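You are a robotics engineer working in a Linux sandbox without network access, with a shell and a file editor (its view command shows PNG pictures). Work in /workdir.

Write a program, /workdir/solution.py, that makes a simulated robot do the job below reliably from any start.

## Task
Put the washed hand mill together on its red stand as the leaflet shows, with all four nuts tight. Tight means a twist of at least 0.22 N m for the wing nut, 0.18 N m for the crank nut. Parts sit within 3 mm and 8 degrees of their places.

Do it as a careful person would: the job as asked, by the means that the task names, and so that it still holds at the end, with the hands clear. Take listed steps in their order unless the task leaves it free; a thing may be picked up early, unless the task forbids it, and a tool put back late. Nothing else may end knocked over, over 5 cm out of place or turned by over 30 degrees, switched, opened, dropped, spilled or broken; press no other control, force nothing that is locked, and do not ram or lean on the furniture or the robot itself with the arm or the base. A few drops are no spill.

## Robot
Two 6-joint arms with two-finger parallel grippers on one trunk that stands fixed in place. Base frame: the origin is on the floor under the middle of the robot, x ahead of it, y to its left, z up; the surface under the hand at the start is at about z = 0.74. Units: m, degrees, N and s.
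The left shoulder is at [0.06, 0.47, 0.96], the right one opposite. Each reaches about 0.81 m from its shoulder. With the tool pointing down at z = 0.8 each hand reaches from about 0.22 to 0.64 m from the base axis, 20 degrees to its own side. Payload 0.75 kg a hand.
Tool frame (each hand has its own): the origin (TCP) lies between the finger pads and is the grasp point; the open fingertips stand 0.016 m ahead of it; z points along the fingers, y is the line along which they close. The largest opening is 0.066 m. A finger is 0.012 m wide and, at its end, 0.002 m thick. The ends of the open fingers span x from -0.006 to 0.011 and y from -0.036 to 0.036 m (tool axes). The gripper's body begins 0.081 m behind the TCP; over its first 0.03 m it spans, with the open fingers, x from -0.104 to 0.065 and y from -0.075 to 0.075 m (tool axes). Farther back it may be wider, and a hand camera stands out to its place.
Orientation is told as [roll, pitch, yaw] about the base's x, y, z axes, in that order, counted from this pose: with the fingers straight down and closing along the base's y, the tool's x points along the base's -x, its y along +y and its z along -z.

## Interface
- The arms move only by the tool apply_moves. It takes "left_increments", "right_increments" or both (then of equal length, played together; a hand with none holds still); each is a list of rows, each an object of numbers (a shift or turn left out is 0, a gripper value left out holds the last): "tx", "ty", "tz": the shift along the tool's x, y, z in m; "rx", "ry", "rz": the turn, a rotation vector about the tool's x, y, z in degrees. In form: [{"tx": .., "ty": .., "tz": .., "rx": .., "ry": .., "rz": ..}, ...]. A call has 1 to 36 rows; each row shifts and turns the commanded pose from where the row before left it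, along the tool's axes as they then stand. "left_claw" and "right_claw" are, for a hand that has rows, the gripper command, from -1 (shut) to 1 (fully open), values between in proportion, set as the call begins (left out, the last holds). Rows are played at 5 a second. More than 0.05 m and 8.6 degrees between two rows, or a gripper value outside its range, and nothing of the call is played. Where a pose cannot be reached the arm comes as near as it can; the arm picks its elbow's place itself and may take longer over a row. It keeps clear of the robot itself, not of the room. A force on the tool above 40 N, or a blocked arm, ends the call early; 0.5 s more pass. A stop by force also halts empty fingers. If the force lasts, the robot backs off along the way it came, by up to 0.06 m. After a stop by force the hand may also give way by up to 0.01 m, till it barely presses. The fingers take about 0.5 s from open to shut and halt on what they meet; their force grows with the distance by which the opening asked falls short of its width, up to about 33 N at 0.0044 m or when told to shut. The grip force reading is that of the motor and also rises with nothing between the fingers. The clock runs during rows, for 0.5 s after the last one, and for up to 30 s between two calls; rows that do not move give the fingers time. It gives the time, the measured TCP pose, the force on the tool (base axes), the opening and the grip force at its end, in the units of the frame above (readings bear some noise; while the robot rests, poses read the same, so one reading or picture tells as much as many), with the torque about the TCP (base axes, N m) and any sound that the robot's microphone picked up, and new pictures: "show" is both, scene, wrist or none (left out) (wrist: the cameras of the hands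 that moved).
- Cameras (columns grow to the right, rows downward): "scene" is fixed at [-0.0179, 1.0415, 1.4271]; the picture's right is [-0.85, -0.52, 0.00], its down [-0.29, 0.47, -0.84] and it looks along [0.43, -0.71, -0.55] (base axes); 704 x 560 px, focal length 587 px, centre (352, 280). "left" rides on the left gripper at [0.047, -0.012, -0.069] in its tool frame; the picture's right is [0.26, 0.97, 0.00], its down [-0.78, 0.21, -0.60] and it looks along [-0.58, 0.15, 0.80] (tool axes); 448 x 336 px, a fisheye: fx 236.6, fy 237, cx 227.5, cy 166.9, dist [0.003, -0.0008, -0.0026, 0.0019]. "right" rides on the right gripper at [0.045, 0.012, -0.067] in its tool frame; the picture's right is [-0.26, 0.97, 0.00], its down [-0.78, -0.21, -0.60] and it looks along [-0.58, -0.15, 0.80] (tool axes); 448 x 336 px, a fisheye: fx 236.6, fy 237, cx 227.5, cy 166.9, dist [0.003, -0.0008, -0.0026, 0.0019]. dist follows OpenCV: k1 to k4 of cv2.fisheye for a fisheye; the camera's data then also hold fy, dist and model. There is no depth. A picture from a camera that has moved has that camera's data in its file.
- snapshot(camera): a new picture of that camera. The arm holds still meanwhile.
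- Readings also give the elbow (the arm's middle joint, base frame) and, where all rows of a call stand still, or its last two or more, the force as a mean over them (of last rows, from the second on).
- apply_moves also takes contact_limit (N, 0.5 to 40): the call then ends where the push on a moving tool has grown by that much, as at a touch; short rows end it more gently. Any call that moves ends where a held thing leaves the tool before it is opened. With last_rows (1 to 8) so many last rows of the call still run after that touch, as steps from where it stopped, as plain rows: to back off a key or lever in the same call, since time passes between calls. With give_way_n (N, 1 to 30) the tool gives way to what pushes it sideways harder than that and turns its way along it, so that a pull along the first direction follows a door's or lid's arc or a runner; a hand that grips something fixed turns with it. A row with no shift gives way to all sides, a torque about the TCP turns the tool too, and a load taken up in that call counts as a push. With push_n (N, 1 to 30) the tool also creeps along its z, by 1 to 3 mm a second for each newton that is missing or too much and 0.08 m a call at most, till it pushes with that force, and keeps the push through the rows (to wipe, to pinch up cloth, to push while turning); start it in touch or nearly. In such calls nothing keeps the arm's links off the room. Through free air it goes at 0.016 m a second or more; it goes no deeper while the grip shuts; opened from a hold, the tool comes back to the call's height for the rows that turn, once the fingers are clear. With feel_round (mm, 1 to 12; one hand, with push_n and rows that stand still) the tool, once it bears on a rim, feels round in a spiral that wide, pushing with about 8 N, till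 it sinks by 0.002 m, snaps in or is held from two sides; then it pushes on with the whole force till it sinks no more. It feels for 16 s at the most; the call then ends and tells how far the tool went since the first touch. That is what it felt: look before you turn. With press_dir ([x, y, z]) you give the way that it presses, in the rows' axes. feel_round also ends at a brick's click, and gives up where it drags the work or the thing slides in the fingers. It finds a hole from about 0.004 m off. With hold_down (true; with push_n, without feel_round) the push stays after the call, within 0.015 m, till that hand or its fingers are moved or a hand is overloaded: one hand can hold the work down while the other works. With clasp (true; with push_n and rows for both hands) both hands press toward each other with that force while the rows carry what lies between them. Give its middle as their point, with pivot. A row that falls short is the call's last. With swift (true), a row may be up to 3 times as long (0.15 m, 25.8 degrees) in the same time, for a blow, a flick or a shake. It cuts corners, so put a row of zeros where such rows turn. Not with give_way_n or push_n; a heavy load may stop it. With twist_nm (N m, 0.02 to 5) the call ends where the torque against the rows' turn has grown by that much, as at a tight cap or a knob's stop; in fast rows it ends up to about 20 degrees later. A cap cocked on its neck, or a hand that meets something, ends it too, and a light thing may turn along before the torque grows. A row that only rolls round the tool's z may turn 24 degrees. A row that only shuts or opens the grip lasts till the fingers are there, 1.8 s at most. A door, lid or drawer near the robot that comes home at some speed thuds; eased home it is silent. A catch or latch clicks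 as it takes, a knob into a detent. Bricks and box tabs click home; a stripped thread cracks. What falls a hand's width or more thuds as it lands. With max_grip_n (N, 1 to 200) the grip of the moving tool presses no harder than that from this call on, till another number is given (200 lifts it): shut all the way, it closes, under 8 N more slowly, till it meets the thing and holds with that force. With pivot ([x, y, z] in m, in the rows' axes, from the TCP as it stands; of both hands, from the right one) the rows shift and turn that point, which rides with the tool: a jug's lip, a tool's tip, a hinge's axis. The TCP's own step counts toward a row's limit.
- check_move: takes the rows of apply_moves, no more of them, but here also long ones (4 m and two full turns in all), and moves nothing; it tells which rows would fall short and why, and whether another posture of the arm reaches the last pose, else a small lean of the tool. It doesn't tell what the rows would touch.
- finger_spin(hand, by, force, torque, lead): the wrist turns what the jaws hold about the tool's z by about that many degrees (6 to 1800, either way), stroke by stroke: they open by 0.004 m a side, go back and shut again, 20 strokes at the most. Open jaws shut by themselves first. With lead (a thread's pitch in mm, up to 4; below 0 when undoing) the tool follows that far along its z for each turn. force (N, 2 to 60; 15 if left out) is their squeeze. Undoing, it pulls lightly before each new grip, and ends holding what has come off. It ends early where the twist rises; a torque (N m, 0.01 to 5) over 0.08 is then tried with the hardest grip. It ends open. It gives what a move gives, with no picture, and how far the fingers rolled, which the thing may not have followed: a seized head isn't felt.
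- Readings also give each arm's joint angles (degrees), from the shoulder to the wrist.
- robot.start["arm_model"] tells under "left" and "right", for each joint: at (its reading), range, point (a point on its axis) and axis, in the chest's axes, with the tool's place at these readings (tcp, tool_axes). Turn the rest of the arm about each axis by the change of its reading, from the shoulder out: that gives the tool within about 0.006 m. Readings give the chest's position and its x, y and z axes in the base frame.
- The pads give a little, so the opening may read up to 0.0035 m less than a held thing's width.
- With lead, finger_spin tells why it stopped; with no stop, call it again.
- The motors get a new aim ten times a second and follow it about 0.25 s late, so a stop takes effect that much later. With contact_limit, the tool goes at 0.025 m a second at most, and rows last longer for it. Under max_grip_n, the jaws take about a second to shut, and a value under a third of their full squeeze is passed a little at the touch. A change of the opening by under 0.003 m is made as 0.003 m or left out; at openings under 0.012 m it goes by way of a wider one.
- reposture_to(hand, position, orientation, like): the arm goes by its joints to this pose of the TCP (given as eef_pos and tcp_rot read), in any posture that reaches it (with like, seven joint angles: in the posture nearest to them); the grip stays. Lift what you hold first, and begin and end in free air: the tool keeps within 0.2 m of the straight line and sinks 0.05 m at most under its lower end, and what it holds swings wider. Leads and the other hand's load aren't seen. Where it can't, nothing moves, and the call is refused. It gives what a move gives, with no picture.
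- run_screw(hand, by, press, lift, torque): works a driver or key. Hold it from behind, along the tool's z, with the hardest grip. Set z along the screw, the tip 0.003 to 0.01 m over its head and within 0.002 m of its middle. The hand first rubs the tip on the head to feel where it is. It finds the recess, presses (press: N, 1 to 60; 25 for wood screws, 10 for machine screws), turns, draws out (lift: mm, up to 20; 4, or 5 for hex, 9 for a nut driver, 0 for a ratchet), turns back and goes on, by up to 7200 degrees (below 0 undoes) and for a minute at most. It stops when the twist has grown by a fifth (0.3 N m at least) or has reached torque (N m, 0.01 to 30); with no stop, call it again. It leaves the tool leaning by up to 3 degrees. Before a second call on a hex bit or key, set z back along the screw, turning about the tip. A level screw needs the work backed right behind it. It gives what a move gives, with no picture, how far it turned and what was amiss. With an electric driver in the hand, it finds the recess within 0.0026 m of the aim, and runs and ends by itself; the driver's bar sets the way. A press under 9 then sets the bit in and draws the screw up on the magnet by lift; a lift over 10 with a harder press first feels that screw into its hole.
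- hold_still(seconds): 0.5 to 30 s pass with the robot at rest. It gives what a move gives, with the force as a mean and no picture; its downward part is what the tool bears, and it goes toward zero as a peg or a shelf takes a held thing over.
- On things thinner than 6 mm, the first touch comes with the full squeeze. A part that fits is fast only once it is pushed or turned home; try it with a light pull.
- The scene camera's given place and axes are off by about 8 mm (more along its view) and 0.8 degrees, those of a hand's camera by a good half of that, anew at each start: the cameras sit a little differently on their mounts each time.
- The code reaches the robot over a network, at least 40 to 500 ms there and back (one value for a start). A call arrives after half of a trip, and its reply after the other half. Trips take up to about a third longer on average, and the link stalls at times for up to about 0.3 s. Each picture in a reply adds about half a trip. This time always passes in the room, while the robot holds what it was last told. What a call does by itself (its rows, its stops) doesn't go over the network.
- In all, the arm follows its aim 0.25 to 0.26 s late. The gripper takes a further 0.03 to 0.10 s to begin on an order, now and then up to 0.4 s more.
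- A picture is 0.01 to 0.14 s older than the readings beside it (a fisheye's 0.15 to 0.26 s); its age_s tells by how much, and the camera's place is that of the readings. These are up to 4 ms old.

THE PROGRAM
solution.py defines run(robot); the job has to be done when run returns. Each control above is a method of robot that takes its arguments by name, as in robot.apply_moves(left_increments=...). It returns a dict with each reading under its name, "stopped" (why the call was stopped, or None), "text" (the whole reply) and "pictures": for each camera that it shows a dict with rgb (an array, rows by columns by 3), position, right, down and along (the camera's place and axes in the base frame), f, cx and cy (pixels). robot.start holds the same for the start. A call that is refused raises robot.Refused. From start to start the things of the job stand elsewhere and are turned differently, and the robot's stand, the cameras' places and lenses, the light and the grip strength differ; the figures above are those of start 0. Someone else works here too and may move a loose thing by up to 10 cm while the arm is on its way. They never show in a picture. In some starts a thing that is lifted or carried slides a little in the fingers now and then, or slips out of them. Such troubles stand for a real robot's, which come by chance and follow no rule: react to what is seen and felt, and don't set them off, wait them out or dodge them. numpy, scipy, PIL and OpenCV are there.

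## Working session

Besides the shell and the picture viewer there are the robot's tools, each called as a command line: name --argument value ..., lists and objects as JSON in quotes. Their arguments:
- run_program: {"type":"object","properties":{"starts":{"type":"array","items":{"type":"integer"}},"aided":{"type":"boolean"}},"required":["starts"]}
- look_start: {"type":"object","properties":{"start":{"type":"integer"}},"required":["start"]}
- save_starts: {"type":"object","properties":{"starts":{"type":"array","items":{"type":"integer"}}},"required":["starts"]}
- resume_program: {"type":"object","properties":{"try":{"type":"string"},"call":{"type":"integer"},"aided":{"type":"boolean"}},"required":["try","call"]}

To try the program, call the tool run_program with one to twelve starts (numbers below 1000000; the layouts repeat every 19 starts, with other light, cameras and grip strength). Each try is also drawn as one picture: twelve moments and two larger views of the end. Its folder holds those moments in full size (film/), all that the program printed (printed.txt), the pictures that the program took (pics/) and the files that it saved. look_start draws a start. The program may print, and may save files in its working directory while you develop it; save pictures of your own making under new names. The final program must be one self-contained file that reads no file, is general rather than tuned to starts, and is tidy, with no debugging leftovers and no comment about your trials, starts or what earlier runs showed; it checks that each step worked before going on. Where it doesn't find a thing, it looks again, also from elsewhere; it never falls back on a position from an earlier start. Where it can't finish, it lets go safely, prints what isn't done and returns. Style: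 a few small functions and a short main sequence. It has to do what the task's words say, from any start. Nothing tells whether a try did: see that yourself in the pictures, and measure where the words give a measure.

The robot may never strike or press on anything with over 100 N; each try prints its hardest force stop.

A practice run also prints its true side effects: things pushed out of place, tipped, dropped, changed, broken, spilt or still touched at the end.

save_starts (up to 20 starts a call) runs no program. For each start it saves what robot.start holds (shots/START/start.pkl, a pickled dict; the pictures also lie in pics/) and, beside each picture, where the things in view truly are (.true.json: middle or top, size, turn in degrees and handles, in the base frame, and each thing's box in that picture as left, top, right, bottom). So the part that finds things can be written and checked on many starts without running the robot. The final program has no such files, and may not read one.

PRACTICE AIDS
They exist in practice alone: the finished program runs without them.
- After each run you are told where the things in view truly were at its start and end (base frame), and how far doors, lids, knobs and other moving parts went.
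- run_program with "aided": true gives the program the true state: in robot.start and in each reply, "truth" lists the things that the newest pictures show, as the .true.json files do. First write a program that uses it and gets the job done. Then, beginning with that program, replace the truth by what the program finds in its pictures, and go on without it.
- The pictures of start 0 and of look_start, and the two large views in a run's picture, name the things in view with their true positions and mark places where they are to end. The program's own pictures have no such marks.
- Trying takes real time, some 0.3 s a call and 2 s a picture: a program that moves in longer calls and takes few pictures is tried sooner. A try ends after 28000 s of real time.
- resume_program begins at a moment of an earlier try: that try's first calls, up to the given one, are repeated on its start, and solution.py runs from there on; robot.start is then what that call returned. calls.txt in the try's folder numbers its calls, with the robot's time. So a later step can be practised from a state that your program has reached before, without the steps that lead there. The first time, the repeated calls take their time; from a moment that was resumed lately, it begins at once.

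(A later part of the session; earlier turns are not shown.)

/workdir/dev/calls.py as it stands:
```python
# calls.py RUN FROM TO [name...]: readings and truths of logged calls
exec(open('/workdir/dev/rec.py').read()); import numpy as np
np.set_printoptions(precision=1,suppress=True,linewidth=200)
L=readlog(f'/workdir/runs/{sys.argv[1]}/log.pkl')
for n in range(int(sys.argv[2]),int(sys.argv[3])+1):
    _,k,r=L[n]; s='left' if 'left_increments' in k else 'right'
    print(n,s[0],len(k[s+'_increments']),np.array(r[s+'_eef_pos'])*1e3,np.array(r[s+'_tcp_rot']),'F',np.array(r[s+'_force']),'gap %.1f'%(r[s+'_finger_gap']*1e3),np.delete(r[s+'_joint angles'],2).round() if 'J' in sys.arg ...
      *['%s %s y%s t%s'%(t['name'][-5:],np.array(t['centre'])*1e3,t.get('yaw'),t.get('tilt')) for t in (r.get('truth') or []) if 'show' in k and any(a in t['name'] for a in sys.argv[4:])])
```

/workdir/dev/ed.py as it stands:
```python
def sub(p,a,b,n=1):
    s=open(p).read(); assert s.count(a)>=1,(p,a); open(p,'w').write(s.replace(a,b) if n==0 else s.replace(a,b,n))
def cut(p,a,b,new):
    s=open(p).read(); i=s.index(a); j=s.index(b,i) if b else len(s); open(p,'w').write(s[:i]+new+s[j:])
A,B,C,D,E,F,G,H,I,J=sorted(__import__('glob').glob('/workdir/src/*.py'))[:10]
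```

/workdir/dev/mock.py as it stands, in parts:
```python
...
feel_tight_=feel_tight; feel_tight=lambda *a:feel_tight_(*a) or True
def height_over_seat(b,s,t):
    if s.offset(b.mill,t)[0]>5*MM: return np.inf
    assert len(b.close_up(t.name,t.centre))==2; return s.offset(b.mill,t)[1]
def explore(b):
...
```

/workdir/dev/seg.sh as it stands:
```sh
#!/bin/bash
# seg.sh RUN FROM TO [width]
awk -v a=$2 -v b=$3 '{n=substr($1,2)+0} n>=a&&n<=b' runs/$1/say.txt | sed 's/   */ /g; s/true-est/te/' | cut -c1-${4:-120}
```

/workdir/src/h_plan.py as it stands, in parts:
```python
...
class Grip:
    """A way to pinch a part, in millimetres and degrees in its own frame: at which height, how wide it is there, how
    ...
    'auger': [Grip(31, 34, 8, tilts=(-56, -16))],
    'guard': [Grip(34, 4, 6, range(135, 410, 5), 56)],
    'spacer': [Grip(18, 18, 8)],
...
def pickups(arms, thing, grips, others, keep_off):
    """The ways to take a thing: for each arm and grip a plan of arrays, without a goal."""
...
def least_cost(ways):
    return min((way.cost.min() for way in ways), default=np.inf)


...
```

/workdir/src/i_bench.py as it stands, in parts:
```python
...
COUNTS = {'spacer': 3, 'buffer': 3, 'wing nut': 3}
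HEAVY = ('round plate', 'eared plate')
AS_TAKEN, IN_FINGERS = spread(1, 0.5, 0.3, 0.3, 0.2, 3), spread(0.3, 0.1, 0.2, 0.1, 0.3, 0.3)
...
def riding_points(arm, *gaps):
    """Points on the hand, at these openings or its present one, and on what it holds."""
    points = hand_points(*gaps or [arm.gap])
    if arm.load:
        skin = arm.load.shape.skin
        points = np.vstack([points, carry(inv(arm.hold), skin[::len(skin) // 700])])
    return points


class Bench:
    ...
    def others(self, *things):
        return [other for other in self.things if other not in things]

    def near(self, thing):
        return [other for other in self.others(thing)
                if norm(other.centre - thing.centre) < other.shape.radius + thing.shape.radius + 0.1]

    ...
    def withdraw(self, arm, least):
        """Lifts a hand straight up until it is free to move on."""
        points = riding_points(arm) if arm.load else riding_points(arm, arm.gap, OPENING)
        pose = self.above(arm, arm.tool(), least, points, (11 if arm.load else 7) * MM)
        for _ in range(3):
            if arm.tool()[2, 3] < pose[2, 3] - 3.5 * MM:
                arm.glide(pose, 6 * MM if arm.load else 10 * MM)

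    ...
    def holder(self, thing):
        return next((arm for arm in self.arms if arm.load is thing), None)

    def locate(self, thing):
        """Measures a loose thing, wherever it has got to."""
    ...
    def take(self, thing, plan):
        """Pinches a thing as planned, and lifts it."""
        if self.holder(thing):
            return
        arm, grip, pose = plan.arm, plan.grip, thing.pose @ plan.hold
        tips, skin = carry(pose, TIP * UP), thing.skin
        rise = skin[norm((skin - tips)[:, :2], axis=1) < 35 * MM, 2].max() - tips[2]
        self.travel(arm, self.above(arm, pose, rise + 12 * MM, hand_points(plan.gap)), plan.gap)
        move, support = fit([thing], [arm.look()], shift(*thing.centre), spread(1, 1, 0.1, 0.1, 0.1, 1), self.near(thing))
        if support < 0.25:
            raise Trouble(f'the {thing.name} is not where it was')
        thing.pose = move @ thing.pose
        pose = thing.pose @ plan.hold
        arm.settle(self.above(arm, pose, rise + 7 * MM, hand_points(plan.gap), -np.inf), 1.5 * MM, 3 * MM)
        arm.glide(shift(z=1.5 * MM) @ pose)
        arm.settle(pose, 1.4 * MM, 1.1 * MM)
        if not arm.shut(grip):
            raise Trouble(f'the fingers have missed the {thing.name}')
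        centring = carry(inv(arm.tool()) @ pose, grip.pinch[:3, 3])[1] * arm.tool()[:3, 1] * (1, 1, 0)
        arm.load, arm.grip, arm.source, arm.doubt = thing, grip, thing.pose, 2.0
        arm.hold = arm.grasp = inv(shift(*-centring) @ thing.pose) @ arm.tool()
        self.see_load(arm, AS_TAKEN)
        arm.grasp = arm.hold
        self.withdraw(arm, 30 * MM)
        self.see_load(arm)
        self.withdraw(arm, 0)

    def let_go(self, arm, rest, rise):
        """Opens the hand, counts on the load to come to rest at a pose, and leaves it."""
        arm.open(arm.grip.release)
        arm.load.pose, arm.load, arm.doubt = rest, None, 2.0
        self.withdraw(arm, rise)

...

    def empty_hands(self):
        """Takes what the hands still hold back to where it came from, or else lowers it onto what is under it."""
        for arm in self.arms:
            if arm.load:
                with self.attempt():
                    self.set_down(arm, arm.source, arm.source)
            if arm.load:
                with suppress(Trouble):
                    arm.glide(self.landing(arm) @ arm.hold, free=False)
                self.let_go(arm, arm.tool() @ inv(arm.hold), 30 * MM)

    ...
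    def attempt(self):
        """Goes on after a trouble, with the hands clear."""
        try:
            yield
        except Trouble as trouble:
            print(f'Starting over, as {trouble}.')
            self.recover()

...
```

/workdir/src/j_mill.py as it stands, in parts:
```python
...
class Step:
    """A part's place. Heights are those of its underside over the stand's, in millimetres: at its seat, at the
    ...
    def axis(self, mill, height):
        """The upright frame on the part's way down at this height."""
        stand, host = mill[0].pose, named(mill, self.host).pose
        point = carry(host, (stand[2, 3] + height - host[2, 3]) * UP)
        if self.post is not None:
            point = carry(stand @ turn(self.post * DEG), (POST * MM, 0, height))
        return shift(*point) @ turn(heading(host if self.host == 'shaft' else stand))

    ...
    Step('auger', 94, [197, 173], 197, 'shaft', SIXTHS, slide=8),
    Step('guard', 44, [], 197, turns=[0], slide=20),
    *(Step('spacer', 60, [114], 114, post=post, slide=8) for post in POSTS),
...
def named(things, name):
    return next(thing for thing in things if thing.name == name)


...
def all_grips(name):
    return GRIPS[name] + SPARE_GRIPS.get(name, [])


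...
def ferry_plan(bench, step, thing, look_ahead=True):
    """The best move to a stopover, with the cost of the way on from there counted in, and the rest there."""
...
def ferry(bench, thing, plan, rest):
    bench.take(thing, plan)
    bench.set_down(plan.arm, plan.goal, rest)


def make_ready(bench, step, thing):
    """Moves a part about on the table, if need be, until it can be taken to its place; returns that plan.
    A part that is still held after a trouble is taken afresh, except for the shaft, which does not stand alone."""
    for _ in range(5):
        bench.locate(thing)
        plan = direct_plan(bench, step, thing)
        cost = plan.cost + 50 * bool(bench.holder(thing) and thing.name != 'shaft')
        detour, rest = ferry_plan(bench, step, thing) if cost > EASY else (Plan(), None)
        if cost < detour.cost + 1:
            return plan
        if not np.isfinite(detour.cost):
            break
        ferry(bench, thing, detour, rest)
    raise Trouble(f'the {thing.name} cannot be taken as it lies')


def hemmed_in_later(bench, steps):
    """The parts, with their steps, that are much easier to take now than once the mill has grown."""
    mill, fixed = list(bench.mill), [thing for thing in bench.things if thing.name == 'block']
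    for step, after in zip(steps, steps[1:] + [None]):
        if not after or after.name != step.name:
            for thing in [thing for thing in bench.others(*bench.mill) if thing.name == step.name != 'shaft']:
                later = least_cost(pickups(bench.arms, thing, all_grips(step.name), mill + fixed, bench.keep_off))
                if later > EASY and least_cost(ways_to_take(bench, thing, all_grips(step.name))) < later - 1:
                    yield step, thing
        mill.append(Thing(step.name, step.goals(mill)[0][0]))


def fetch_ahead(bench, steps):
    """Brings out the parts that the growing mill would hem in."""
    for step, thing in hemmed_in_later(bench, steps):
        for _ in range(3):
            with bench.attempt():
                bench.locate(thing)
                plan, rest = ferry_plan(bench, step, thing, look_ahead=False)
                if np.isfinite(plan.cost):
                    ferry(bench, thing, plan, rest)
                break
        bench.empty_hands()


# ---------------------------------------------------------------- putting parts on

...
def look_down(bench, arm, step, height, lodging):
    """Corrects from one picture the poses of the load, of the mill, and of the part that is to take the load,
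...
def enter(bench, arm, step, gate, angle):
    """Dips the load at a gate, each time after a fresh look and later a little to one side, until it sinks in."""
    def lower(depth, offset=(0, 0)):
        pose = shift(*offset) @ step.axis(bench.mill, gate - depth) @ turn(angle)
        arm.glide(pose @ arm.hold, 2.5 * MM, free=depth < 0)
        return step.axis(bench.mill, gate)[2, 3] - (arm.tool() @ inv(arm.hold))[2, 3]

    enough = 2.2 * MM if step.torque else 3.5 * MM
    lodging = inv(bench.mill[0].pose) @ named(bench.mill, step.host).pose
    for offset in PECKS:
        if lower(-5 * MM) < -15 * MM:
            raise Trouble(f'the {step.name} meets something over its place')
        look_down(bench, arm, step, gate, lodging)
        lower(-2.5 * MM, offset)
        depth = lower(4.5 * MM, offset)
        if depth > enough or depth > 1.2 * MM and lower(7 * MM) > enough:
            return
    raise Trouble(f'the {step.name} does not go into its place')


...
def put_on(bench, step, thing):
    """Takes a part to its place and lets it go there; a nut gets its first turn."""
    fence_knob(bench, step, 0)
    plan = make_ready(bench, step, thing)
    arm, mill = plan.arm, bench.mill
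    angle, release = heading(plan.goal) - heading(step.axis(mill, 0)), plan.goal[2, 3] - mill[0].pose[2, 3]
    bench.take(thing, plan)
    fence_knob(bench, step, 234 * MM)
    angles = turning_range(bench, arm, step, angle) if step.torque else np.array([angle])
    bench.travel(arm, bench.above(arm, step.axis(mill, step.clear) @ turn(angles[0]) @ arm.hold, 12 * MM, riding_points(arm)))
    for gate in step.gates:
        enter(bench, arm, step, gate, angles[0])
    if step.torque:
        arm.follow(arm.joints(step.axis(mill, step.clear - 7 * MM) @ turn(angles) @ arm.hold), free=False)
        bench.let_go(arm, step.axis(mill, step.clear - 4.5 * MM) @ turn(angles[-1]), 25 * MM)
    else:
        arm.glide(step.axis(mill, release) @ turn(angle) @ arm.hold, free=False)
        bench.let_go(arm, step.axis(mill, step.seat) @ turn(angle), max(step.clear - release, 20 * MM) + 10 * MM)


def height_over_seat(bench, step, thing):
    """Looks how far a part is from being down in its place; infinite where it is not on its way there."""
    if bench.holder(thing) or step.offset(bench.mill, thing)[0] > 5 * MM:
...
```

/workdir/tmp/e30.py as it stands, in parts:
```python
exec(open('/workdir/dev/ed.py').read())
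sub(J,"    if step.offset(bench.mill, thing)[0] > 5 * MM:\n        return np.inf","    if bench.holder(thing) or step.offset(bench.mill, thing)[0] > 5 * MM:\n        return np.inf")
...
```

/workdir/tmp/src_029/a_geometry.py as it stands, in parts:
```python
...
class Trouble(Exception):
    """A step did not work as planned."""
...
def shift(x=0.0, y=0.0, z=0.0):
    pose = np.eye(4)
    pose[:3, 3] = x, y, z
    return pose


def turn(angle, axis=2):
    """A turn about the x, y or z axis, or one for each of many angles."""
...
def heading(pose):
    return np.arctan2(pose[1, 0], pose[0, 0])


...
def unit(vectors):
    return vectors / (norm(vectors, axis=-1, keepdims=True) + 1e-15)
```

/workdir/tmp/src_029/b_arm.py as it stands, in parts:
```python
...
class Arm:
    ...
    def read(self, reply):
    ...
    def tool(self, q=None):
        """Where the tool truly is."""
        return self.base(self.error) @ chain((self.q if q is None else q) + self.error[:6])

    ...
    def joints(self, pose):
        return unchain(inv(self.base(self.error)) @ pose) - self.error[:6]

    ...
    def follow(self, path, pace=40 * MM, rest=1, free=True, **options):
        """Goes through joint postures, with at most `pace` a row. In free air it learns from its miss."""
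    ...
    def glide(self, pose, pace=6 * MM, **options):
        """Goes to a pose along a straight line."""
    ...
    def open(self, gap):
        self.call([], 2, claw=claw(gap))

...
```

```bash
cd /workdir && bash dev/seg.sh 021_start101 216 232 150 | grep -v "PRINT\|recover\| fit \|load"; python3 dev/calls.py 021_start101 223 229 J "zzz" | cut -c1-130; python3 dev/calls.py 029_start186 218 223 J "zzz" | cut -c1-130
```

```text
[217] glide settle [2.1 -3.5 -7.7] miss [3.5 -1.5 11.1] 1.1deg F [-4.1 2.3 2.3]
[218] glide settle [-3.5 1.5 -11.1] miss [3.5 -0.4 9.8] 0.8deg F [-0.4 0.4 2.4]
[219] glide settle [-3.5 0.4 -9.8] miss [4.2 -1.8 11.2] 1.2deg F [1.9 0.2 2.4]
[220] glide settle [-4.2 1.8 -11.2] miss [3.0 -1.5 10.1] 0.8deg F [-1.6 0.3 3.2]
[221] glide settle [-3.0 1.5 -10.1] miss [2.9 -2.1 10.3] 0.9deg F [1.4 -1.4 2.9]
[222] glide take [-2.9 2.1 -24.8] miss [9.7 -4.9 30.2] 2.7deg F [-3.1 1.6 3.7]
[223] glide settle [-9.7 4.9 -31.7] miss [9.5 -4.8 31.8] 2.9deg F [-0.3 -0.5 5.5]
[224] !! call Trouble the left arm was stopped (stopped in row 7 (left hand): the arm was blocked (forearm on something outside); the commanded pose i
[226] glide withdraw [0.0 0.0 27.0] miss [-10.1 5.6 -34.4] 2.9deg F [4.6 -2.0 -1.6]
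[228] ready spacer (679,112,13 l0) L5.3 g0 t42/42 slide 0
[231] glide settle [0.1 -1.3 -10.5] miss [0.3 -1.6 -1.1] 0.4deg F [-5.9 3.8 1.3]
[232] glide settle [-0.3 1.6 1.1] miss [0.6 -2.7 5.9] 0.5deg F [5.6 -3.3 -2.7]
218 l 6 [699.8 192.6 765.4] [  1.8  41.4 142. ] F [-3.8  1.5  1.7] gap 36.0 [ 20.  65.  48.  28.  30. 141.] 
219 l 3 [699.8 192.7 764.3] [  1.8  41.4 142. ] F [-4.6  1.   2.2] gap 36.0 [ 20.  65.  48.  28.  30. 141.] 
220 l 3 [701.  193.3 764.1] [  1.5  41.6 142. ] F [-3.   1.1  1.5] gap 16.6 [ 20.  65.  48.  28.  30. 141.] 
221 l 1 [701.  193.3 764.1] [  1.5  41.6 142. ] F [-3.2  1.2  1.6] gap 16.6 [ 20.  65.  48.  28.  30. 141.] 
222 l 10 [700.8 193.3 793.5] [  1.4  41.6 141.9] F [ 6.7 -1.9 -2.4] gap 16.6 [ 20.  62.  49.  26.  32. 143.] 
223 l 1 [700.8 193.3 793.5] [  1.4  41.6 141.9] F [ 5.5 -2.4 -3. ] gap 16.6 [ 20.  62.  49.  26.  32. 143.] Traceback (most recent call last):
  File "/workdir/dev/calls.py", line 6, in <module>
    _,k,r=L[n]; s='left' if 'left_increments' in k else 'right'
          ~^^^
IndexError: list index out of range
```

```bash
cd /workdir && cat > tmp/e31.py <<'EOF'
exec(open('/workdir/dev/ed.py').read())
sub(J,"Step('guard', 44, [], 197, turns=[0], slide=20)","Step('guard', 44, [61], 197, turns=[0], slide=20)")
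sub(H,"'guard': [Grip(34, 4, 6, range(135, 410, 5), 56)]","'guard': [Grip(36, 4, 4.5, range(135, 410, 5), 56)]")
sub(J,'''def make_ready(bench, step, thing):''','''def move_aside(bench, thing):
    """Takes a loose part to a free place on the table, and tells whether there was a way to."""
    bench.locate(thing)
    plan, rest = ferry_plan(bench, named(STEPS, thing.name), thing, look_ahead=False)
    if np.isfinite(plan.cost):
        ferry(bench, thing, plan, rest)
    return np.isfinite(plan.cost)


def make_room(bench, thing):
    """Moves aside the nearest of the loose parts that keep the fingers from a thing, and tells whether it did."""
    loose = [other for other in bench.near(thing) if other not in bench.mill and other.name not in ('block', 'shaft')]
    ways = pickups(bench.arms, thing, all_grips(thing.name), bench.others(thing, *loose), bench.keep_off)
    loose.sort(key=lambda other: norm((other.skin - thing.centre)[:, :2], axis=1).min())
    return not bench.holder(thing) and least_cost(ways) < np.inf and any(move_aside(bench, other) for other in loose)


def make_ready(bench, step, thing):''')
sub(J,'''        if not np.isfinite(detour.cost):
            break
        ferry(bench, thing, detour, rest)
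''','''        if np.isfinite(detour.cost):
            ferry(bench, thing, detour, rest)
        elif not make_room(bench, thing):
            break
''')
sub(J,"""    for _ in range(5):
        bench.locate(thing)
        plan = direct""","""    bench.empty_hands(thing)
    for _ in range(5):
        bench.locate(thing)
        plan = direct""")
sub(J,'"""The parts, with their steps, that are','"""The parts that are')
sub(J,"yield step, thing","yield thing")
cut(J,"    for step, thing in hemmed_in_later","        bench.empty_hands()\n\n\n# ---","""    for thing in hemmed_in_later(bench, steps):
        for _ in range(3):
            with bench.attempt():
                move_aside(bench, thing)
                break
""")
cut(I,"    def empty_hands","            if arm.load:\n                with self.attempt","""    def empty_hands(self, keep=None):
        \"\"\"Takes what the hands still hold back to where it came from, or else lowers it onto what is under it.\"\"\"
        for arm in [arm for arm in self.arms if arm.load is not keep]:
""")
# nuts
cut(J,"    enough = 2.2 * MM if step.torque","    raise Trouble(f'the {step.name} does not go into","""    enough, rim = 2.2 * MM if step.torque else 3.5 * MM, np.inf
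    lodging = inv(bench.mill[0].pose) @ named(bench.mill, step.host).pose
    for offset in PECKS:
        if lower(-5 * MM) < -15 * MM:
            raise Trouble(f'the {step.name} meets something over its place')
        look_down(bench, arm, step, gate, lodging)
        lower(-2.5 * MM, offset)
        depth = lower(4.5 * MM, offset)
        if depth > min(enough, rim + 2.8 * MM) or depth > 1.2 * MM and lower(7 * MM) > enough:
            return
        rim = min(rim, depth) if step.torque else rim
""")
cut(J,"    if step.torque:\n        arm.follow","\n\ndef height_over_seat","""    if step.torque:
        with suppress(Trouble):
            arm.follow(arm.joints(step.axis(mill, step.clear - 7 * MM) @ turn(angles) @ arm.hold), free=False)
        angle = heading(arm.tool() @ inv(arm.hold)) - heading(step.axis(mill, 0))
        bench.let_go(arm, step.axis(mill, step.clear - 4.5 * MM) @ turn(angle), 25 * MM)
    else:
        with suppress(Trouble):
            arm.glide(step.axis(mill, release) @ turn(angle) @ arm.hold, free=False)
        bench.let_go(arm, step.axis(mill, step.seat) @ turn(angle), max(step.clear - release, 20 * MM) + 10 * MM)
""")
sub(I,"""        arm.grasp = arm.hold
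        self.withdraw(arm, 30 * MM)
""","""        arm.grasp = arm.hold
        out = (thing.centre - arm.shoulder[:3, 3]) * (1, 1, 0)
        if thing.name in HEAVY and norm(out) > HEAVY_REACH + 10 * MM:
            arm.glide(shift(*(HEAVY_REACH * unit(out) - out + 12 * MM * UP)) @ arm.tool(), free=False)
        self.withdraw(arm, 30 * MM)
""")
sub(I,'''"""Pinches a thing as planned, and lifts it."""''','''"""Pinches a thing as planned, and lifts it. A heavy one far out is first drawn in to where the arm bears it."""''')
sub(I,"HEAVY = ('round plate', 'eared plate')","HEAVY, HEAVY_REACH = ('round plate', 'eared plate'), 0.615")
EOF
python3 tmp/e31.py; bash dev/seg.sh 029_start174 860 1010 130 | grep "load crank nut\|== \|range" | cut -c1-120 | head -24; cat dev/mock.py | head -40 | cut -c1-220
```

```text
[863] load crank nut sup 0.52/0.59 [-0.1 0.0 -0.0 -0.0 0.0 0.0] gap 30.4 
[867] load crank nut sup 0.52/0.60 [-0.0 -0.0 0.0 -0.0 0.0 -0.0] gap 30.4 
[871] load crank nut sup 0.56/0.61 [-0.0 -0.0 0.0 -0.0 0.1 -0.0] gap 30.4 
[875] load crank nut sup 0.53/0.61 [-0.0 -0.0 -0.0 0.0 -0.0 -0.0] gap 30.4 
[879] load crank nut sup 0.54/0.62 [-0.0 -0.0 -0.0 -0.0 0.0 0.0] gap 30.4 
[883] load crank nut sup 0.58/0.62 [-0.1 -0.0 -0.0 0.0 0.0 -0.0] gap 30.4 
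[887] load crank nut sup 0.60/0.62 [-0.1 0.0 -0.1 -0.0 0.0 0.0] gap 30.4 
[891] load crank nut sup 0.59/0.62 [0.1 -0.0 -0.0 -0.0 -0.0 -0.0] gap 30.4 
[895] load crank nut sup 0.59/0.62 [-0.1 0.0 -0.0 0.0 0.1 0.0] gap 30.4 
[899] load crank nut sup 0.58/0.63 [0.0 -0.0 0.0 0.0 -0.0 -0.0] gap 30.4 
[903] load crank nut sup 0.57/0.62 [-0.1 -0.0 -0.0 -0.0 -0.0 -0.0] gap 30.4 
[907] load crank nut sup 0.58/0.60 [0.0 -0.0 0.0 -0.0 0.0 -0.0] gap 30.4 
[911] load crank nut sup 0.57/0.61 [0.0 -0.0 0.0 0.0 -0.0 0.0] gap 30.4 
[915] load crank nut sup 0.58/0.59 [-0.1 0.1 -0.1 -0.0 -0.0 0.0] gap 30.4 
[919] load crank nut sup 0.58/0.62 [0.1 -0.0 0.1 0.0 0.0 -0.0] gap 30.4 
[923] load crank nut sup 0.57/0.59 [-0.1 -0.0 -0.0 0.0 -0.0 -0.0] gap 30.4 
[927] load crank nut sup 0.60/0.64 [0.0 0.0 -0.1 -0.0 0.0 0.0] gap 30.4 
[931] load crank nut sup 0.58/0.63 [-0.0 -0.0 0.0 0.0 -0.0 -0.0] gap 30.4 
[935] load crank nut sup 0.61/0.63 [-0.1 0.0 -0.0 0.0 0.0 0.0] gap 30.4 
[939] load crank nut sup 0.56/0.61 [0.0 -0.0 -0.0 0.0 -0.0 -0.0] gap 30.4 
# runs the whole job on a kinematic mock with perfect sight
exec(open('/workdir/dev/rec.py').read()); load_src(globals())
import traceback,resource
V='-v' in sys.argv
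def say(*a):
    s=' '.join(map(str,a))
    if V: print(s,flush=True)
    elif s.startswith('=='): print('|',s[11:14],end=' ')
    elif s.startswith('ready'): print(s.split(') ')[1].replace(' g0','').replace('slide ','d'),end=' ')
    elif s.startswith('ferry'): print('f(%s %s)'%(s[6:9],' '.join(s.split(') ')[1].split()[:2])),end=' ')
    elif s.startswith('range'): print('r'+s[6:],end=' ')
    elif s.startswith('wrench'): print('w'+s[7]+s.split()[-1],end=' ')
    elif 'twist' not in s: print('\n   ',s,end=' ')
exec(open('/workdir/dev/trace.py').read())
class Mock:
    Refused=ZeroDivisionError
    def __init__(s,n):
        s.start=pickle.load(open(f'/workdir/shots/{n}/start.pkl','rb'))
        s.A={h:Arm(s,h) for h in('left','right')}; s.P={h:chain(a.order) for h,a in s.A.items()}; s.n=s.pics=s.rows=0; s.gap={h:0.066 for h in s.A}; s.side={h:np.zeros(6) for h in s.A}
    def apply_moves(s,**k):
        s.n+=1; r=dict(s.start,stopped=None,text=''); s.pics+='show' in k
        for h in s.P:
            rows=k.get(h+'_increments',[]); assert len(rows)<=36 and (rows or h+'_claw' not in k)
            for w in rows:
                v=rowvec(w); assert np.isfinite(v).all() and norm(v[:3])<=0.05 and (norm(v[3:])<=8.6*DEG or norm(v[3:5])<1e-6 and abs(v[5])<=24*DEG),v
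                s.P[h]=s.P[h]@motion(v); s.rows+=1
            if h+'_claw' in k: assert -1<=k[h+'_claw']<=1; s.gap[h]=(k[h+'_claw']+1)*0.033
            q=unchain(s.P[h]); q=q-lead(q-lead(q)); assert np.isfinite(q).all(),'nan order'
            T=s.A[h].shoulder@chain(q); r[h+'_eef_pos']=T[:3,3]; r[h+'_tcp_rot']=Rotation.from_matrix((T@turn(np.pi,1))[:3,:3]).as_euler('xyz',degrees=True)
            q=np.degrees(q); q[[0,3,5]]*=-s.A[h].outward; r[h+'_joint angles']=np.insert(q,2,0); r[h+'_finger_gap']=s.gap[h]
        if k.get('twist_nm')==0.15 and len(rows:=k.get('left_increments') or k['right_increments'])>3 and abs(rows[0]['rz'])<7.1:
            s.slow=getattr(s,'slow',0)+1
            if s.slow%3==0: r['stopped']='twist'
        return r
_lead=lead; lead=lambda q,side=0:_lead(q)
def shut(a,g): a.call([],3,claw=claw(g.width)); return True
Arm.shut=shut; Arm.twist=lambda a:1.0
class View:
    def __init__(s,a): s.q=a.q; s.arm=a
fit=lambda *a,**k:(np.eye(4),0.7); weigh=lambda *a:0.7
```

```bash
cd /workdir
export OMP_NUM_THREADS=1; (timeout 2400 python3 dev/mock.py 0 1 2 3 4 5 6 7 8 > tmp/mockA.txt 2>&1 &) ; (timeout 2400 python3 dev/mock.py 9 10 11 12 13 14 15 16 17 18 > tmp/mockB.txt 2>&1 &) ; sleep 5; awk 'length>120{print FILENAME":"FNR": "$0}' src/*.py | sed 's/src.//'; cat src/a_geometry.py | head -40
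```

```text
c_view.py:168:             errors = errors - np.linalg.solve(weighted @ slope.T + np.diag(prior), weighted @ miss.ravel() + prior * errors)
e_models.py:17:                    slab([(-100, 28), (-52, 47), (-52, 49), (-100, 30)], 16.5), CHUTE + (0, 17.5, 0), CHUTE - (0, 17.5, 0)),
e_models.py:27:     'guard': Shape(loft(around(np.array([(54, 0, 0), (58, 0, 0), (58, 0, 40), (54, 0, 40)]), *np.linspace(-157, 157, 48)))),
e_models.py:42:            'round plate': IRON, 'guard': BRASS, 'crank': RED, 'sweeper': (-0.5, 0.1, -0.6), 'crank nut': (-0.6, -0.8, -0.3),
g_find.py:87:     paper = (colours[..., 1] < -0.14) & (colours[..., 2] > -0.5) & (x > 0.12) & (abs(y) < 0.5) & (height_map(things) == 0)
h_plan.py:226:                 tight = np.array([crowding(arm, thing.pose @ holds, gap, *terrains) + 0.3 * k for k, gap in enumerate(gaps)])
h_plan.py:247:         bounds = np.concatenate([reach_costs(arm, goals[goal] @ holds[some[k]], rise) + costs[some[k]] + goal_costs[goal]
i_bench.py:34:     `keep_off` holds the heights of obstacles that have no model, `table` marks the table top and `ground` the part of it where the parts were laid out."""
i_bench.py:89:         poses = np.array([shift(*point) @ turn(side) @ turn(np.pi - tilt, 1) @ turn(roll - side) @ shift(-8 * MM, 0, -away)
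i_bench.py:97:         costs[self.terrain().arm_room(arm, arm.joints(poses), hand_points(0, OPENING / 2, OPENING)[::2]) < 15 * MM] = np.inf
i_bench.py:115:             for stop in ([(a, 0.33, 0.97, -12, 0, 0) for a in bearings] + [(a, 0.53, 0.98, 12, 0, 155) for a in bearings[::-1]]
i_bench.py:223:         move, _ = fit(self.mill, views, shift(*point), spread(leeway, leeway, leeway / 5, 0.003, 0.003, 0.05), others, 4)
i_bench.py:236:         move, support = fit([thing], [arm.look()], shift(*thing.centre), spread(1, 1, 0.1, 0.1, 0.1, 1), self.near(thing))
j_mill.py:120:     righting = np.min([reach_costs(arm, halfway @ turn(roll * DEG), LIFT) for arm in bench.arms for roll in (90, -90)], 0)
j_mill.py:146:         alike = np.exp(-norm(goals[:, :3, 3] - plan.goal[:3, 3], axis=1) / 0.05) * (1 + goals[:, :3, 0] @ plan.goal[:3, 0])
j_mill.py:254:     high, low = [arm.joints(step.axis(bench.mill, step.clear + rise) @ turn(angles) @ arm.hold) for rise in (15 * MM, -7 * MM)]
j_mill.py:278:     bench.travel(arm, bench.above(arm, step.axis(mill, step.clear) @ turn(angles[0]) @ arm.hold, 12 * MM, riding_points(arm)))
j_mill.py:298:     views, others, tilt = bench.close_up(thing.name, thing.centre), bench.near(thing), 2 if thing.name == 'crank' else 0.3
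j_mill.py:300:     turns = turn(np.radians({'wing nut': range(0, 180, 20), 'sweeper': (0, -7, 7), 'crank': (0, -6, 6, -12, 12, -18, 18)}
"""Assembles the hand mill on its stand.

The arms first calibrate themselves on the grain of the table. Every part is then found and measured by
fitting the edges of its model to the hand cameras' pictures: on the table, in the fingers and in its place.
Poses are 4 x 4 matrices in the base frame, in metres; the models are drawn in millimetres.
"""
import itertools
from collections import namedtuple
from contextlib import contextmanager, suppress
from functools import lru_cache
from operator import itemgetter

import cv2
import numpy as np
from numpy.linalg import inv, norm
from scipy.spatial.transform import Rotation

TABLE = 0.74
MM = 0.001
DEG = np.pi / 180
UP = np.array([0.0, 0.0, 1.0])
cheapest = itemgetter(0)


class Trouble(Exception):
    """A step did not work as planned."""


class Blocked(Trouble):
    """A move was not begun because something is in its way."""


class Missing(Exception):
    """Something that the job needs cannot be found."""


# ---------------------------------------------------------------- poses

def shift(x=0.0, y=0.0, z=0.0):
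    pose = np.eye(4)
```

```bash
cd /workdir && cat src/g_find.py
```

```text
# ---------------------------------------------------------------- finding things

SURE, LIKELY = 0.58, 0.4
REVERSIBLE = ('spacer', 'buffer', 'auger', 'guard')
PLAINNESS = {'block': 0.01, 'shaft': 0.01, 'stand': 0.1}
CELL, CORNER, CELLS = 2 * MM, np.array([0.1, -0.85]), (420, 950)
X, Y = np.indices(CELLS) * CELL + CORNER[:, None, None]


def cells(points):
    """The map cells that points lie over."""
    return tuple(np.clip(((points[..., i] - CORNER[i]) / CELL + 0.5).astype(int), 0, CELLS[i] - 1) for i in (0, 1))


def disc(radius):
    return cv2.getStructuringElement(cv2.MORPH_ELLIPSE, (2 * radius + 1,) * 2)


def height_map(things):
    heights = np.zeros(CELLS, np.float32)
    for thing in things:
        skin = thing.skin
        np.maximum.at(heights, cells(skin), (skin[:, 2] - TABLE).astype(np.float32))
    return heights


def hull(mask):
    points = cv2.convexHull(np.argwhere(mask)[:, ::-1].astype(np.int32))
    return cv2.fillConvexPoly(np.zeros(CELLS, np.uint8), points, 1) > 0


def clearance(free):
    """Each cell's distance from the nearest one that is not free."""
    return cv2.distanceTransform(free.astype(np.uint8), cv2.DIST_L2, 5) * CELL


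def mosaic(views, level):
    """The mean colour that the views see at each cell, at a height over the table."""
    total = np.zeros(CELLS + (4,), np.float32)
    for view in views:
        window = tuple(slice(max(c - 170, 0), min(c + 170, n)) for c, n in zip(cells(view.eye), CELLS))
        points = np.dstack([X[window], Y[window], np.full(X[window].shape, TABLE + level)])
        colour = view.sample(view.colours, view.project(points))
        weight = (colour[..., 3] > 0.99) * (view.eye[2] - TABLE) ** 3 / norm(points - view.eye, axis=2) ** 5
        total[window] += colour * weight[..., None]
    return np.where(total[..., 3:] > 0.01, total[..., :3] / (total[..., 3:] + 1e-9), np.float32(9))


def likeness(colours, name):
    """From 0 for the table's colour or any other to 1 for that of the named thing."""
    scale = np.array([0.06, 0.08, 0.45], np.float32)
    colours, own = colours / scale, np.array(COLOURS[name], np.float32) / scale
    share = np.clip(colours @ own / (own @ own), 0, 1.5)
    stray = norm(colours - share[..., None] * own, axis=-1) / (1 + 0.1 * norm(own))
    return np.minimum(share, 1) * np.exp(-0.5 * stray ** 2)


def resting_poses(shape):
    """The ways in which a shape can lie on the table, rolled about its x axis; upright comes first."""
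    poses = turn(np.arange(0, 360, 2) * DEG, 0) @ shift(*-shape.centre)
    depth = -(poses[:, 2, :3] @ shape.skin[::3].T).min(1) - poses[:, 2, 3]
    stable = [k for k in range(91) if depth[k] <= np.roll(depth, 8 - k)[:17].min()]
    return [shift(z=TABLE + depth[k]) @ poses[k] for k in [0, *(k for k in stable if k > 10)]]


def stencil(shape, pose):
    """Weights for the cells round a thing, positive on its lower faces and negative beside it, and their height."""
    reach = int(shape.radius / CELL) + 6
    top, skin = np.zeros((2 * reach + 1,) * 2, np.float32), carry(pose, shape.skin)
    np.maximum.at(top, tuple(np.round(skin[:, :2].T / CELL).astype(int) + reach), skin[:, 2] - TABLE + 1e-5)
    level = 0.75 * np.percentile(top[top > 0], 10)
    own, body = (top > 0) & (top < level + 24 * MM), (top > 0).astype(np.uint8)
    beside = cv2.dilate(body, disc(4)) > cv2.dilate(body, disc(1))
    return (own / own.sum() - 1.1 * beside / beside.sum()).astype(np.float32), level


def nearest_views(views, point, count=6):
    views = [view for view in views if view.shows(point[None], view.fingers)[0]]
    return sorted(views, key=lambda view: norm(view.eye - point))[:count]


def leaflet_heights(views, things):
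    """The heights of the leaflet, which leans back from its foot behind the stand."""
    colours, x, y = mosaic(views, 0), X - things[0].pose[0, 3], Y - things[0].pose[1, 3]
    paper = (colours[..., 1] < -0.14) & (colours[..., 2] > -0.5) & (x > 0.12) & (abs(y) < 0.5) & (height_map(things) == 0)
    paper = cv2.morphologyEx(paper.astype(np.uint8), cv2.MORPH_OPEN, disc(2))
    outlines, foot = cv2.findContours(paper, cv2.RETR_EXTERNAL, cv2.CHAIN_APPROX_SIMPLE)[0], np.zeros(CELLS, np.uint8)
    outlines = [outline for outline in outlines if cv2.arcLength(outline, True) * CELL > 0.3]
    if outlines:
        cv2.fillConvexPoly(foot, cv2.convexHull(np.vstack(outlines)), 1)
    behind = np.maximum.accumulate(cv2.dilate(foot, np.ones((5, 31), np.uint8)), 0)
    return np.minimum(np.cumsum(behind, 0) * CELL * 1.8, 0.28).astype(np.float32)


def table_top(views):
    """The cells that the table covers."""
    bare = cv2.morphologyEx(wooden(mosaic(views, 0)), cv2.MORPH_OPEN, disc(3))
    _, labels, sizes, _ = cv2.connectedComponentsWithStats(bare)
    return hull(labels == 1 + sizes[1:, cv2.CC_STAT_AREA].argmax())


def colour_share(thing, views, others):
    """How much of what the views show of a thing has its colour."""
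    skin, shares = thing.skin[::len(thing.shape.skin) // 300], []
    for view in views:
        shown = skin[view.shows(skin, [*view.fingers, thing, *others])]
        if len(shown):
            shares += list(likeness(view.sample(view.colours, view.project(shown))[:, :3], thing.name))
    return np.mean(shares) if shares else 0.0


def weigh(thing, views, others, heights):
    """Fits a thing that may be some millimetres off, and tells how well the pictures then bear it out.
    It may tilt only where it lies on its side or over something else."""
    adjust(thing, views, spread(4, 4, 2, 0.1, 0.1, 10), others)
    loose = lean(thing.pose) % np.pi > 10 * DEG or heights[cells(thing.skin)].any()
    tilt = min(1.2 * MM / thing.shape.radius ** 2, 4) if loose else 0.02
    support = adjust(thing, views, spread(2, 2, 2, tilt, tilt, 5), others, 3)
    return support * min(colour_share(thing, views, others) / PLAINNESS.get(thing.name, 0.25), 1)


def best_fit(thing, views, others, motions, leeway, enough=1):
    """Fits a thing from several motions in its own frame, until one is borne out well enough, and keeps the best."""
    best = (-1, thing.pose)
    for pose in thing.pose @ np.array(motions):
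        move, support = fit([Thing(thing.name, pose)], views, pose, leeway, others, 4)
        best = max(best, (support, move @ pose), key=itemgetter(0))
        if support > enough:
            break
    support, thing.pose = best
    return support


def best_turn(thing, views, others, degrees, leeway=spread(1, 1, 0.3, 0.1, 0.1, 6)):
    """Turns a thing about its own axis to whichever of these angles the pictures bear out best."""
    return best_fit(thing, views, others, turn(np.radians(degrees)), leeway)


def best_apart(found):
    """Things with their merits, best first, without those that stand in the place of a better one."""
    found = sorted(found, key=lambda entry: -entry[0])
    return [(merit, thing) for k, (merit, thing) in enumerate(found)
            if all(norm(thing.centre - better.centre) > 14 * MM for _, better in found[:k])]


class Search:
    """Looks for things in a set of views: first by their colour as seen from above, then by their edges."""

    def __init__(self, views, area):
        self.views, self.area, self.mosaics = views, area, {}

    def hints(self, name, rest, free):
        """Likely poses of a thing that lies in this way, with their scores."""
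        shape = SHAPES[name]
        level = round(stencil(shape, rest)[1] / (7 * MM))
        if level not in self.mosaics:
            self.mosaics[level] = mosaic(self.views, level * 7 * MM)
        like = likeness(self.mosaics[level], name) * free
        period = PERIODS.get(name, 1) if abs(rest[2, 2]) > 0.99 else 360
        best, yaws = np.zeros(CELLS, np.float32), np.zeros(CELLS)
        for yaw in np.arange(0, period * DEG, min(15 * DEG, 8 * MM / shape.radius)):
            score = cv2.filter2D(like, -1, stencil(shape, turn(yaw) @ rest)[0], borderType=cv2.BORDER_CONSTANT)
            yaws[score > best] = yaw
            best = np.maximum(best, score)
        peaks = map(tuple, np.argwhere((best == cv2.dilate(best, disc(5))) & (best > 0.06)))
        return [(best[c], shift(*(CORNER + np.array(c) * CELL)) @ turn(yaws[c]) @ rest) for c in peaks]

    def trials(self, name, pose, others, heights):
        """The thing fitted from a hint: as it is, turned where its colour hides its turn, and perched on something."""
        thing = Thing(name, pose)
        views = nearest_views(self.views, thing.centre)
        others = [other for other in others if norm(other.centre - thing.centre) < 0.25]
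        if name == 'stand':
            weigh(thing, views, others, heights)
            best_turn(thing, views[:3], others, range(0, 120, 10))
            best_turn(thing, views, others, (0, 120, 240))
        if name == 'auger':
            adjust(thing, views, spread(4, 4, 2, 0.1, 0.1, 10), others)
            best_turn(thing, views, others, (0, 20, 40))
        second = pose @ shift(x=54 * MM) @ turn(np.pi) if name == 'block' else shift(z=8 * MM) @ pose
        for thing in (thing, Thing(name, second)):
            merit = weigh(thing, views, others, heights)
            yield merit * np.mean(thing.skin[:, 2] - TABLE > heights[cells(thing.skin)] - 3 * MM) ** 2, thing

    def find(self, name, count, others, fallen=False):
        """Up to `count` things of one name that are not among the others, with their merits."""
        alike = [other for other in others if likeness(np.array(COLOURS[other.name]), name) > 0.4]
        heights = height_map(others)
        free = self.area & (heights < 12 * MM) & (cv2.dilate(height_map(alike), disc(2)) == 0)
        rests = resting_poses(SHAPES[name])
        rests = rests[:len(rests) - (name in REVERSIBLE)] if fallen else rests[name == 'wing nut':][:1]
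        hints = sorted((hint for rest in rests for hint in self.hints(name, rest, free)), key=lambda hint: -hint[0])
        found = []
        for _, pose in hints[:count + 30]:
            for merit, thing in self.trials(name, pose, others, heights):
                found.append((merit, thing))
                if merit > SURE:
                    break
            found = best_apart(found)
            if sum(merit > SURE for merit, _ in found) >= count and not fallen:
                break
        return [(merit, thing) for merit, thing in found[:count] if merit > LIKELY]


# ---------------------------------------------------------------- finding a thing that has fallen

SIGHT = 0.5


def unlike(thing, name):
    """Which points on a thing differ in colour from the named one. The stand has a steel floor and steel studs."""
    x, y, z = thing.shape.skin.T / MM
    steel = (thing.name == 'stand') & ((z > 62) | (z > 49) & (np.hypot(x, y) < 52))
    return likeness(np.where(steel[:, None], STEEL, COLOURS[thing.name]), name) < 0.4


def evidence(views, name, others, keep_off):
    """A function that tells how much points look like the named thing, by colour or by edges that nothing
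    explains, in those of the views where no known thing hides them or looks alike behind them."""
    def at(points):
        like, depth = np.moveaxis([view.sample(m, view.project(points)) for view, m in zip(views, maps)], -1, 0)
        away = np.array([norm(points - view.eye, axis=-1) for view in views])
        weight = (depth > away) * np.minimum(0.28 / away, 1) ** 2
        return (like * weight).sum(0) / (weight.sum(0) + 0.6)

    leaflet = np.dstack([X, Y, TABLE + keep_off / 2])[(keep_off > 10 * MM) & (keep_off < 0.28)]
    skins, maps = [(leaflet, False), *((other.skin, unlike(other, name)) for other in others)], []
    for view in views:
        depth = SIGHT * view.colours[..., 3]
        for skin, plain in skins:
            shown = view.shows(skin)
            reach = norm(skin - view.eye, axis=1) * plain
            np.minimum.at(depth, tuple(view.project(skin[shown]).astype(int).T[::-1]), reach[shown])
        edges = np.clip(norm(np.dstack(view.gradients), axis=2) / 250 - 0.6, 0, 1)
        edges = cv2.morphologyEx(edges * (cv2.erode(depth, disc(5)) == SIGHT), cv2.MORPH_CLOSE, disc(5))
        like = 0.7 * likeness(view.colours[..., :3], name) + 0.3 * edges
        maps.append(np.dstack([like, cv2.erode(depth, disc(2))]).astype(np.float32))
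    return at


def sighting(views, name, others, keep_off, area):
    """The place, on the table or on the known things, that looks most like the named thing."""
    at, ground = evidence(views, name, others, keep_off), np.dstack([X, Y, TABLE + height_map(others)])[::2, ::2]
    layers = np.array([at(ground + rise * MM * UP) for rise in (4, 12, 20, 28)]) * area[::2, ::2]
    score = cv2.GaussianBlur(layers.max(0) ** 2, (0, 0), min(SHAPES[name].radius / (8 * MM), 4))
    i, j = np.unravel_index(np.argmax((score + 1) * area[::2, ::2]), score.shape)
    return ground[i, j] + (4 + 8 * layers[:, i, j].argmax()) * MM * UP


def likely_poses(shape, at, point):
    """Poses near a point that climb from many orientations to the best evidence, each with whether it may tilt:
    first from the ways in which the shape rests on the table, then from any."""
    random = np.random.default_rng(0)
    skin = random.choice(shape.skin, 80) - shape.centre
    resting = np.concatenate([turn(np.arange(0, 360, 20) * DEG) @ rest for rest in resting_poses(shape)])
    groups = [(turns, 0, 6) for turns in resting[:, :3, :3].reshape(-1, 18, 3, 3)]
    for turns, loose, count in [*groups, (Rotation.random(150, random_state=0).as_matrix(), 1, 20)]:
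        centres, each = np.tile(point, (len(turns), 1)), np.arange(len(turns))
        for size in np.geomspace(1, 0.06, 30):
            steps = size * random.normal(size=(2, 10, len(turns), 3)) * (np.arange(10) > 0)[:, None, None]
            centres = point + np.clip(centres - point + 0.4 * shape.radius * steps[0], -shape.radius, shape.radius)
            spins = Rotation.from_rotvec(0.2 * steps[1].reshape(-1, 3) * (loose, loose, 1))
            turns = spins.as_matrix().reshape(10, -1, 3, 3) @ turns
            points = skin @ turns.swapaxes(2, 3) + centres[:, :, None]
            sunk = TABLE - points[..., 2].min(2, keepdims=True)
            lift = (np.maximum(sunk, 0) if loose else sunk) * UP
            scores = at(points + lift[:, :, None]).mean(2)
            centres, turns = (centres + lift)[scores.argmax(0), each], turns[scores.argmax(0), each]
        scores = scores.max(0)
        for _ in range(count):
            k = scores.argmax()
            yield motion(np.r_[centres[k], Rotation.from_matrix(turns[k]).as_rotvec()]) @ shift(*-shape.centre), loose
            scores -= norm(centres - centres[k], axis=1) / shape.radius + norm(turns - turns[k], axis=(1, 2)) < 0.5


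def tumbled(name, views, point, others, keep_off):
    """The best fit of a thing near a point, however it lies, and its merit."""
    others = [other for other in others if norm(other.centre - point) < other.shape.radius + 0.15]
    found, heights = [], height_map(others)
    for pose, loose in likely_poses(SHAPES[name], evidence(views, name, others, keep_off), point):
        thing, tilt = Thing(name, pose), 8 if loose else 0.01
        adjust(thing, views, spread(3, 3, 3, tilt, tilt, 8), others, 9)
        found.append((weigh(thing, views, others, heights) - 0.03 * loose, thing))
    merit, thing = best_apart(found)[0]
    if name in REVERSIBLE and lean(thing.pose) > 90 * DEG:
        thing.pose = thing.pose @ shift(z=2 * thing.shape.centre[2]) @ turn(np.pi, 0)
    return merit, thing
```

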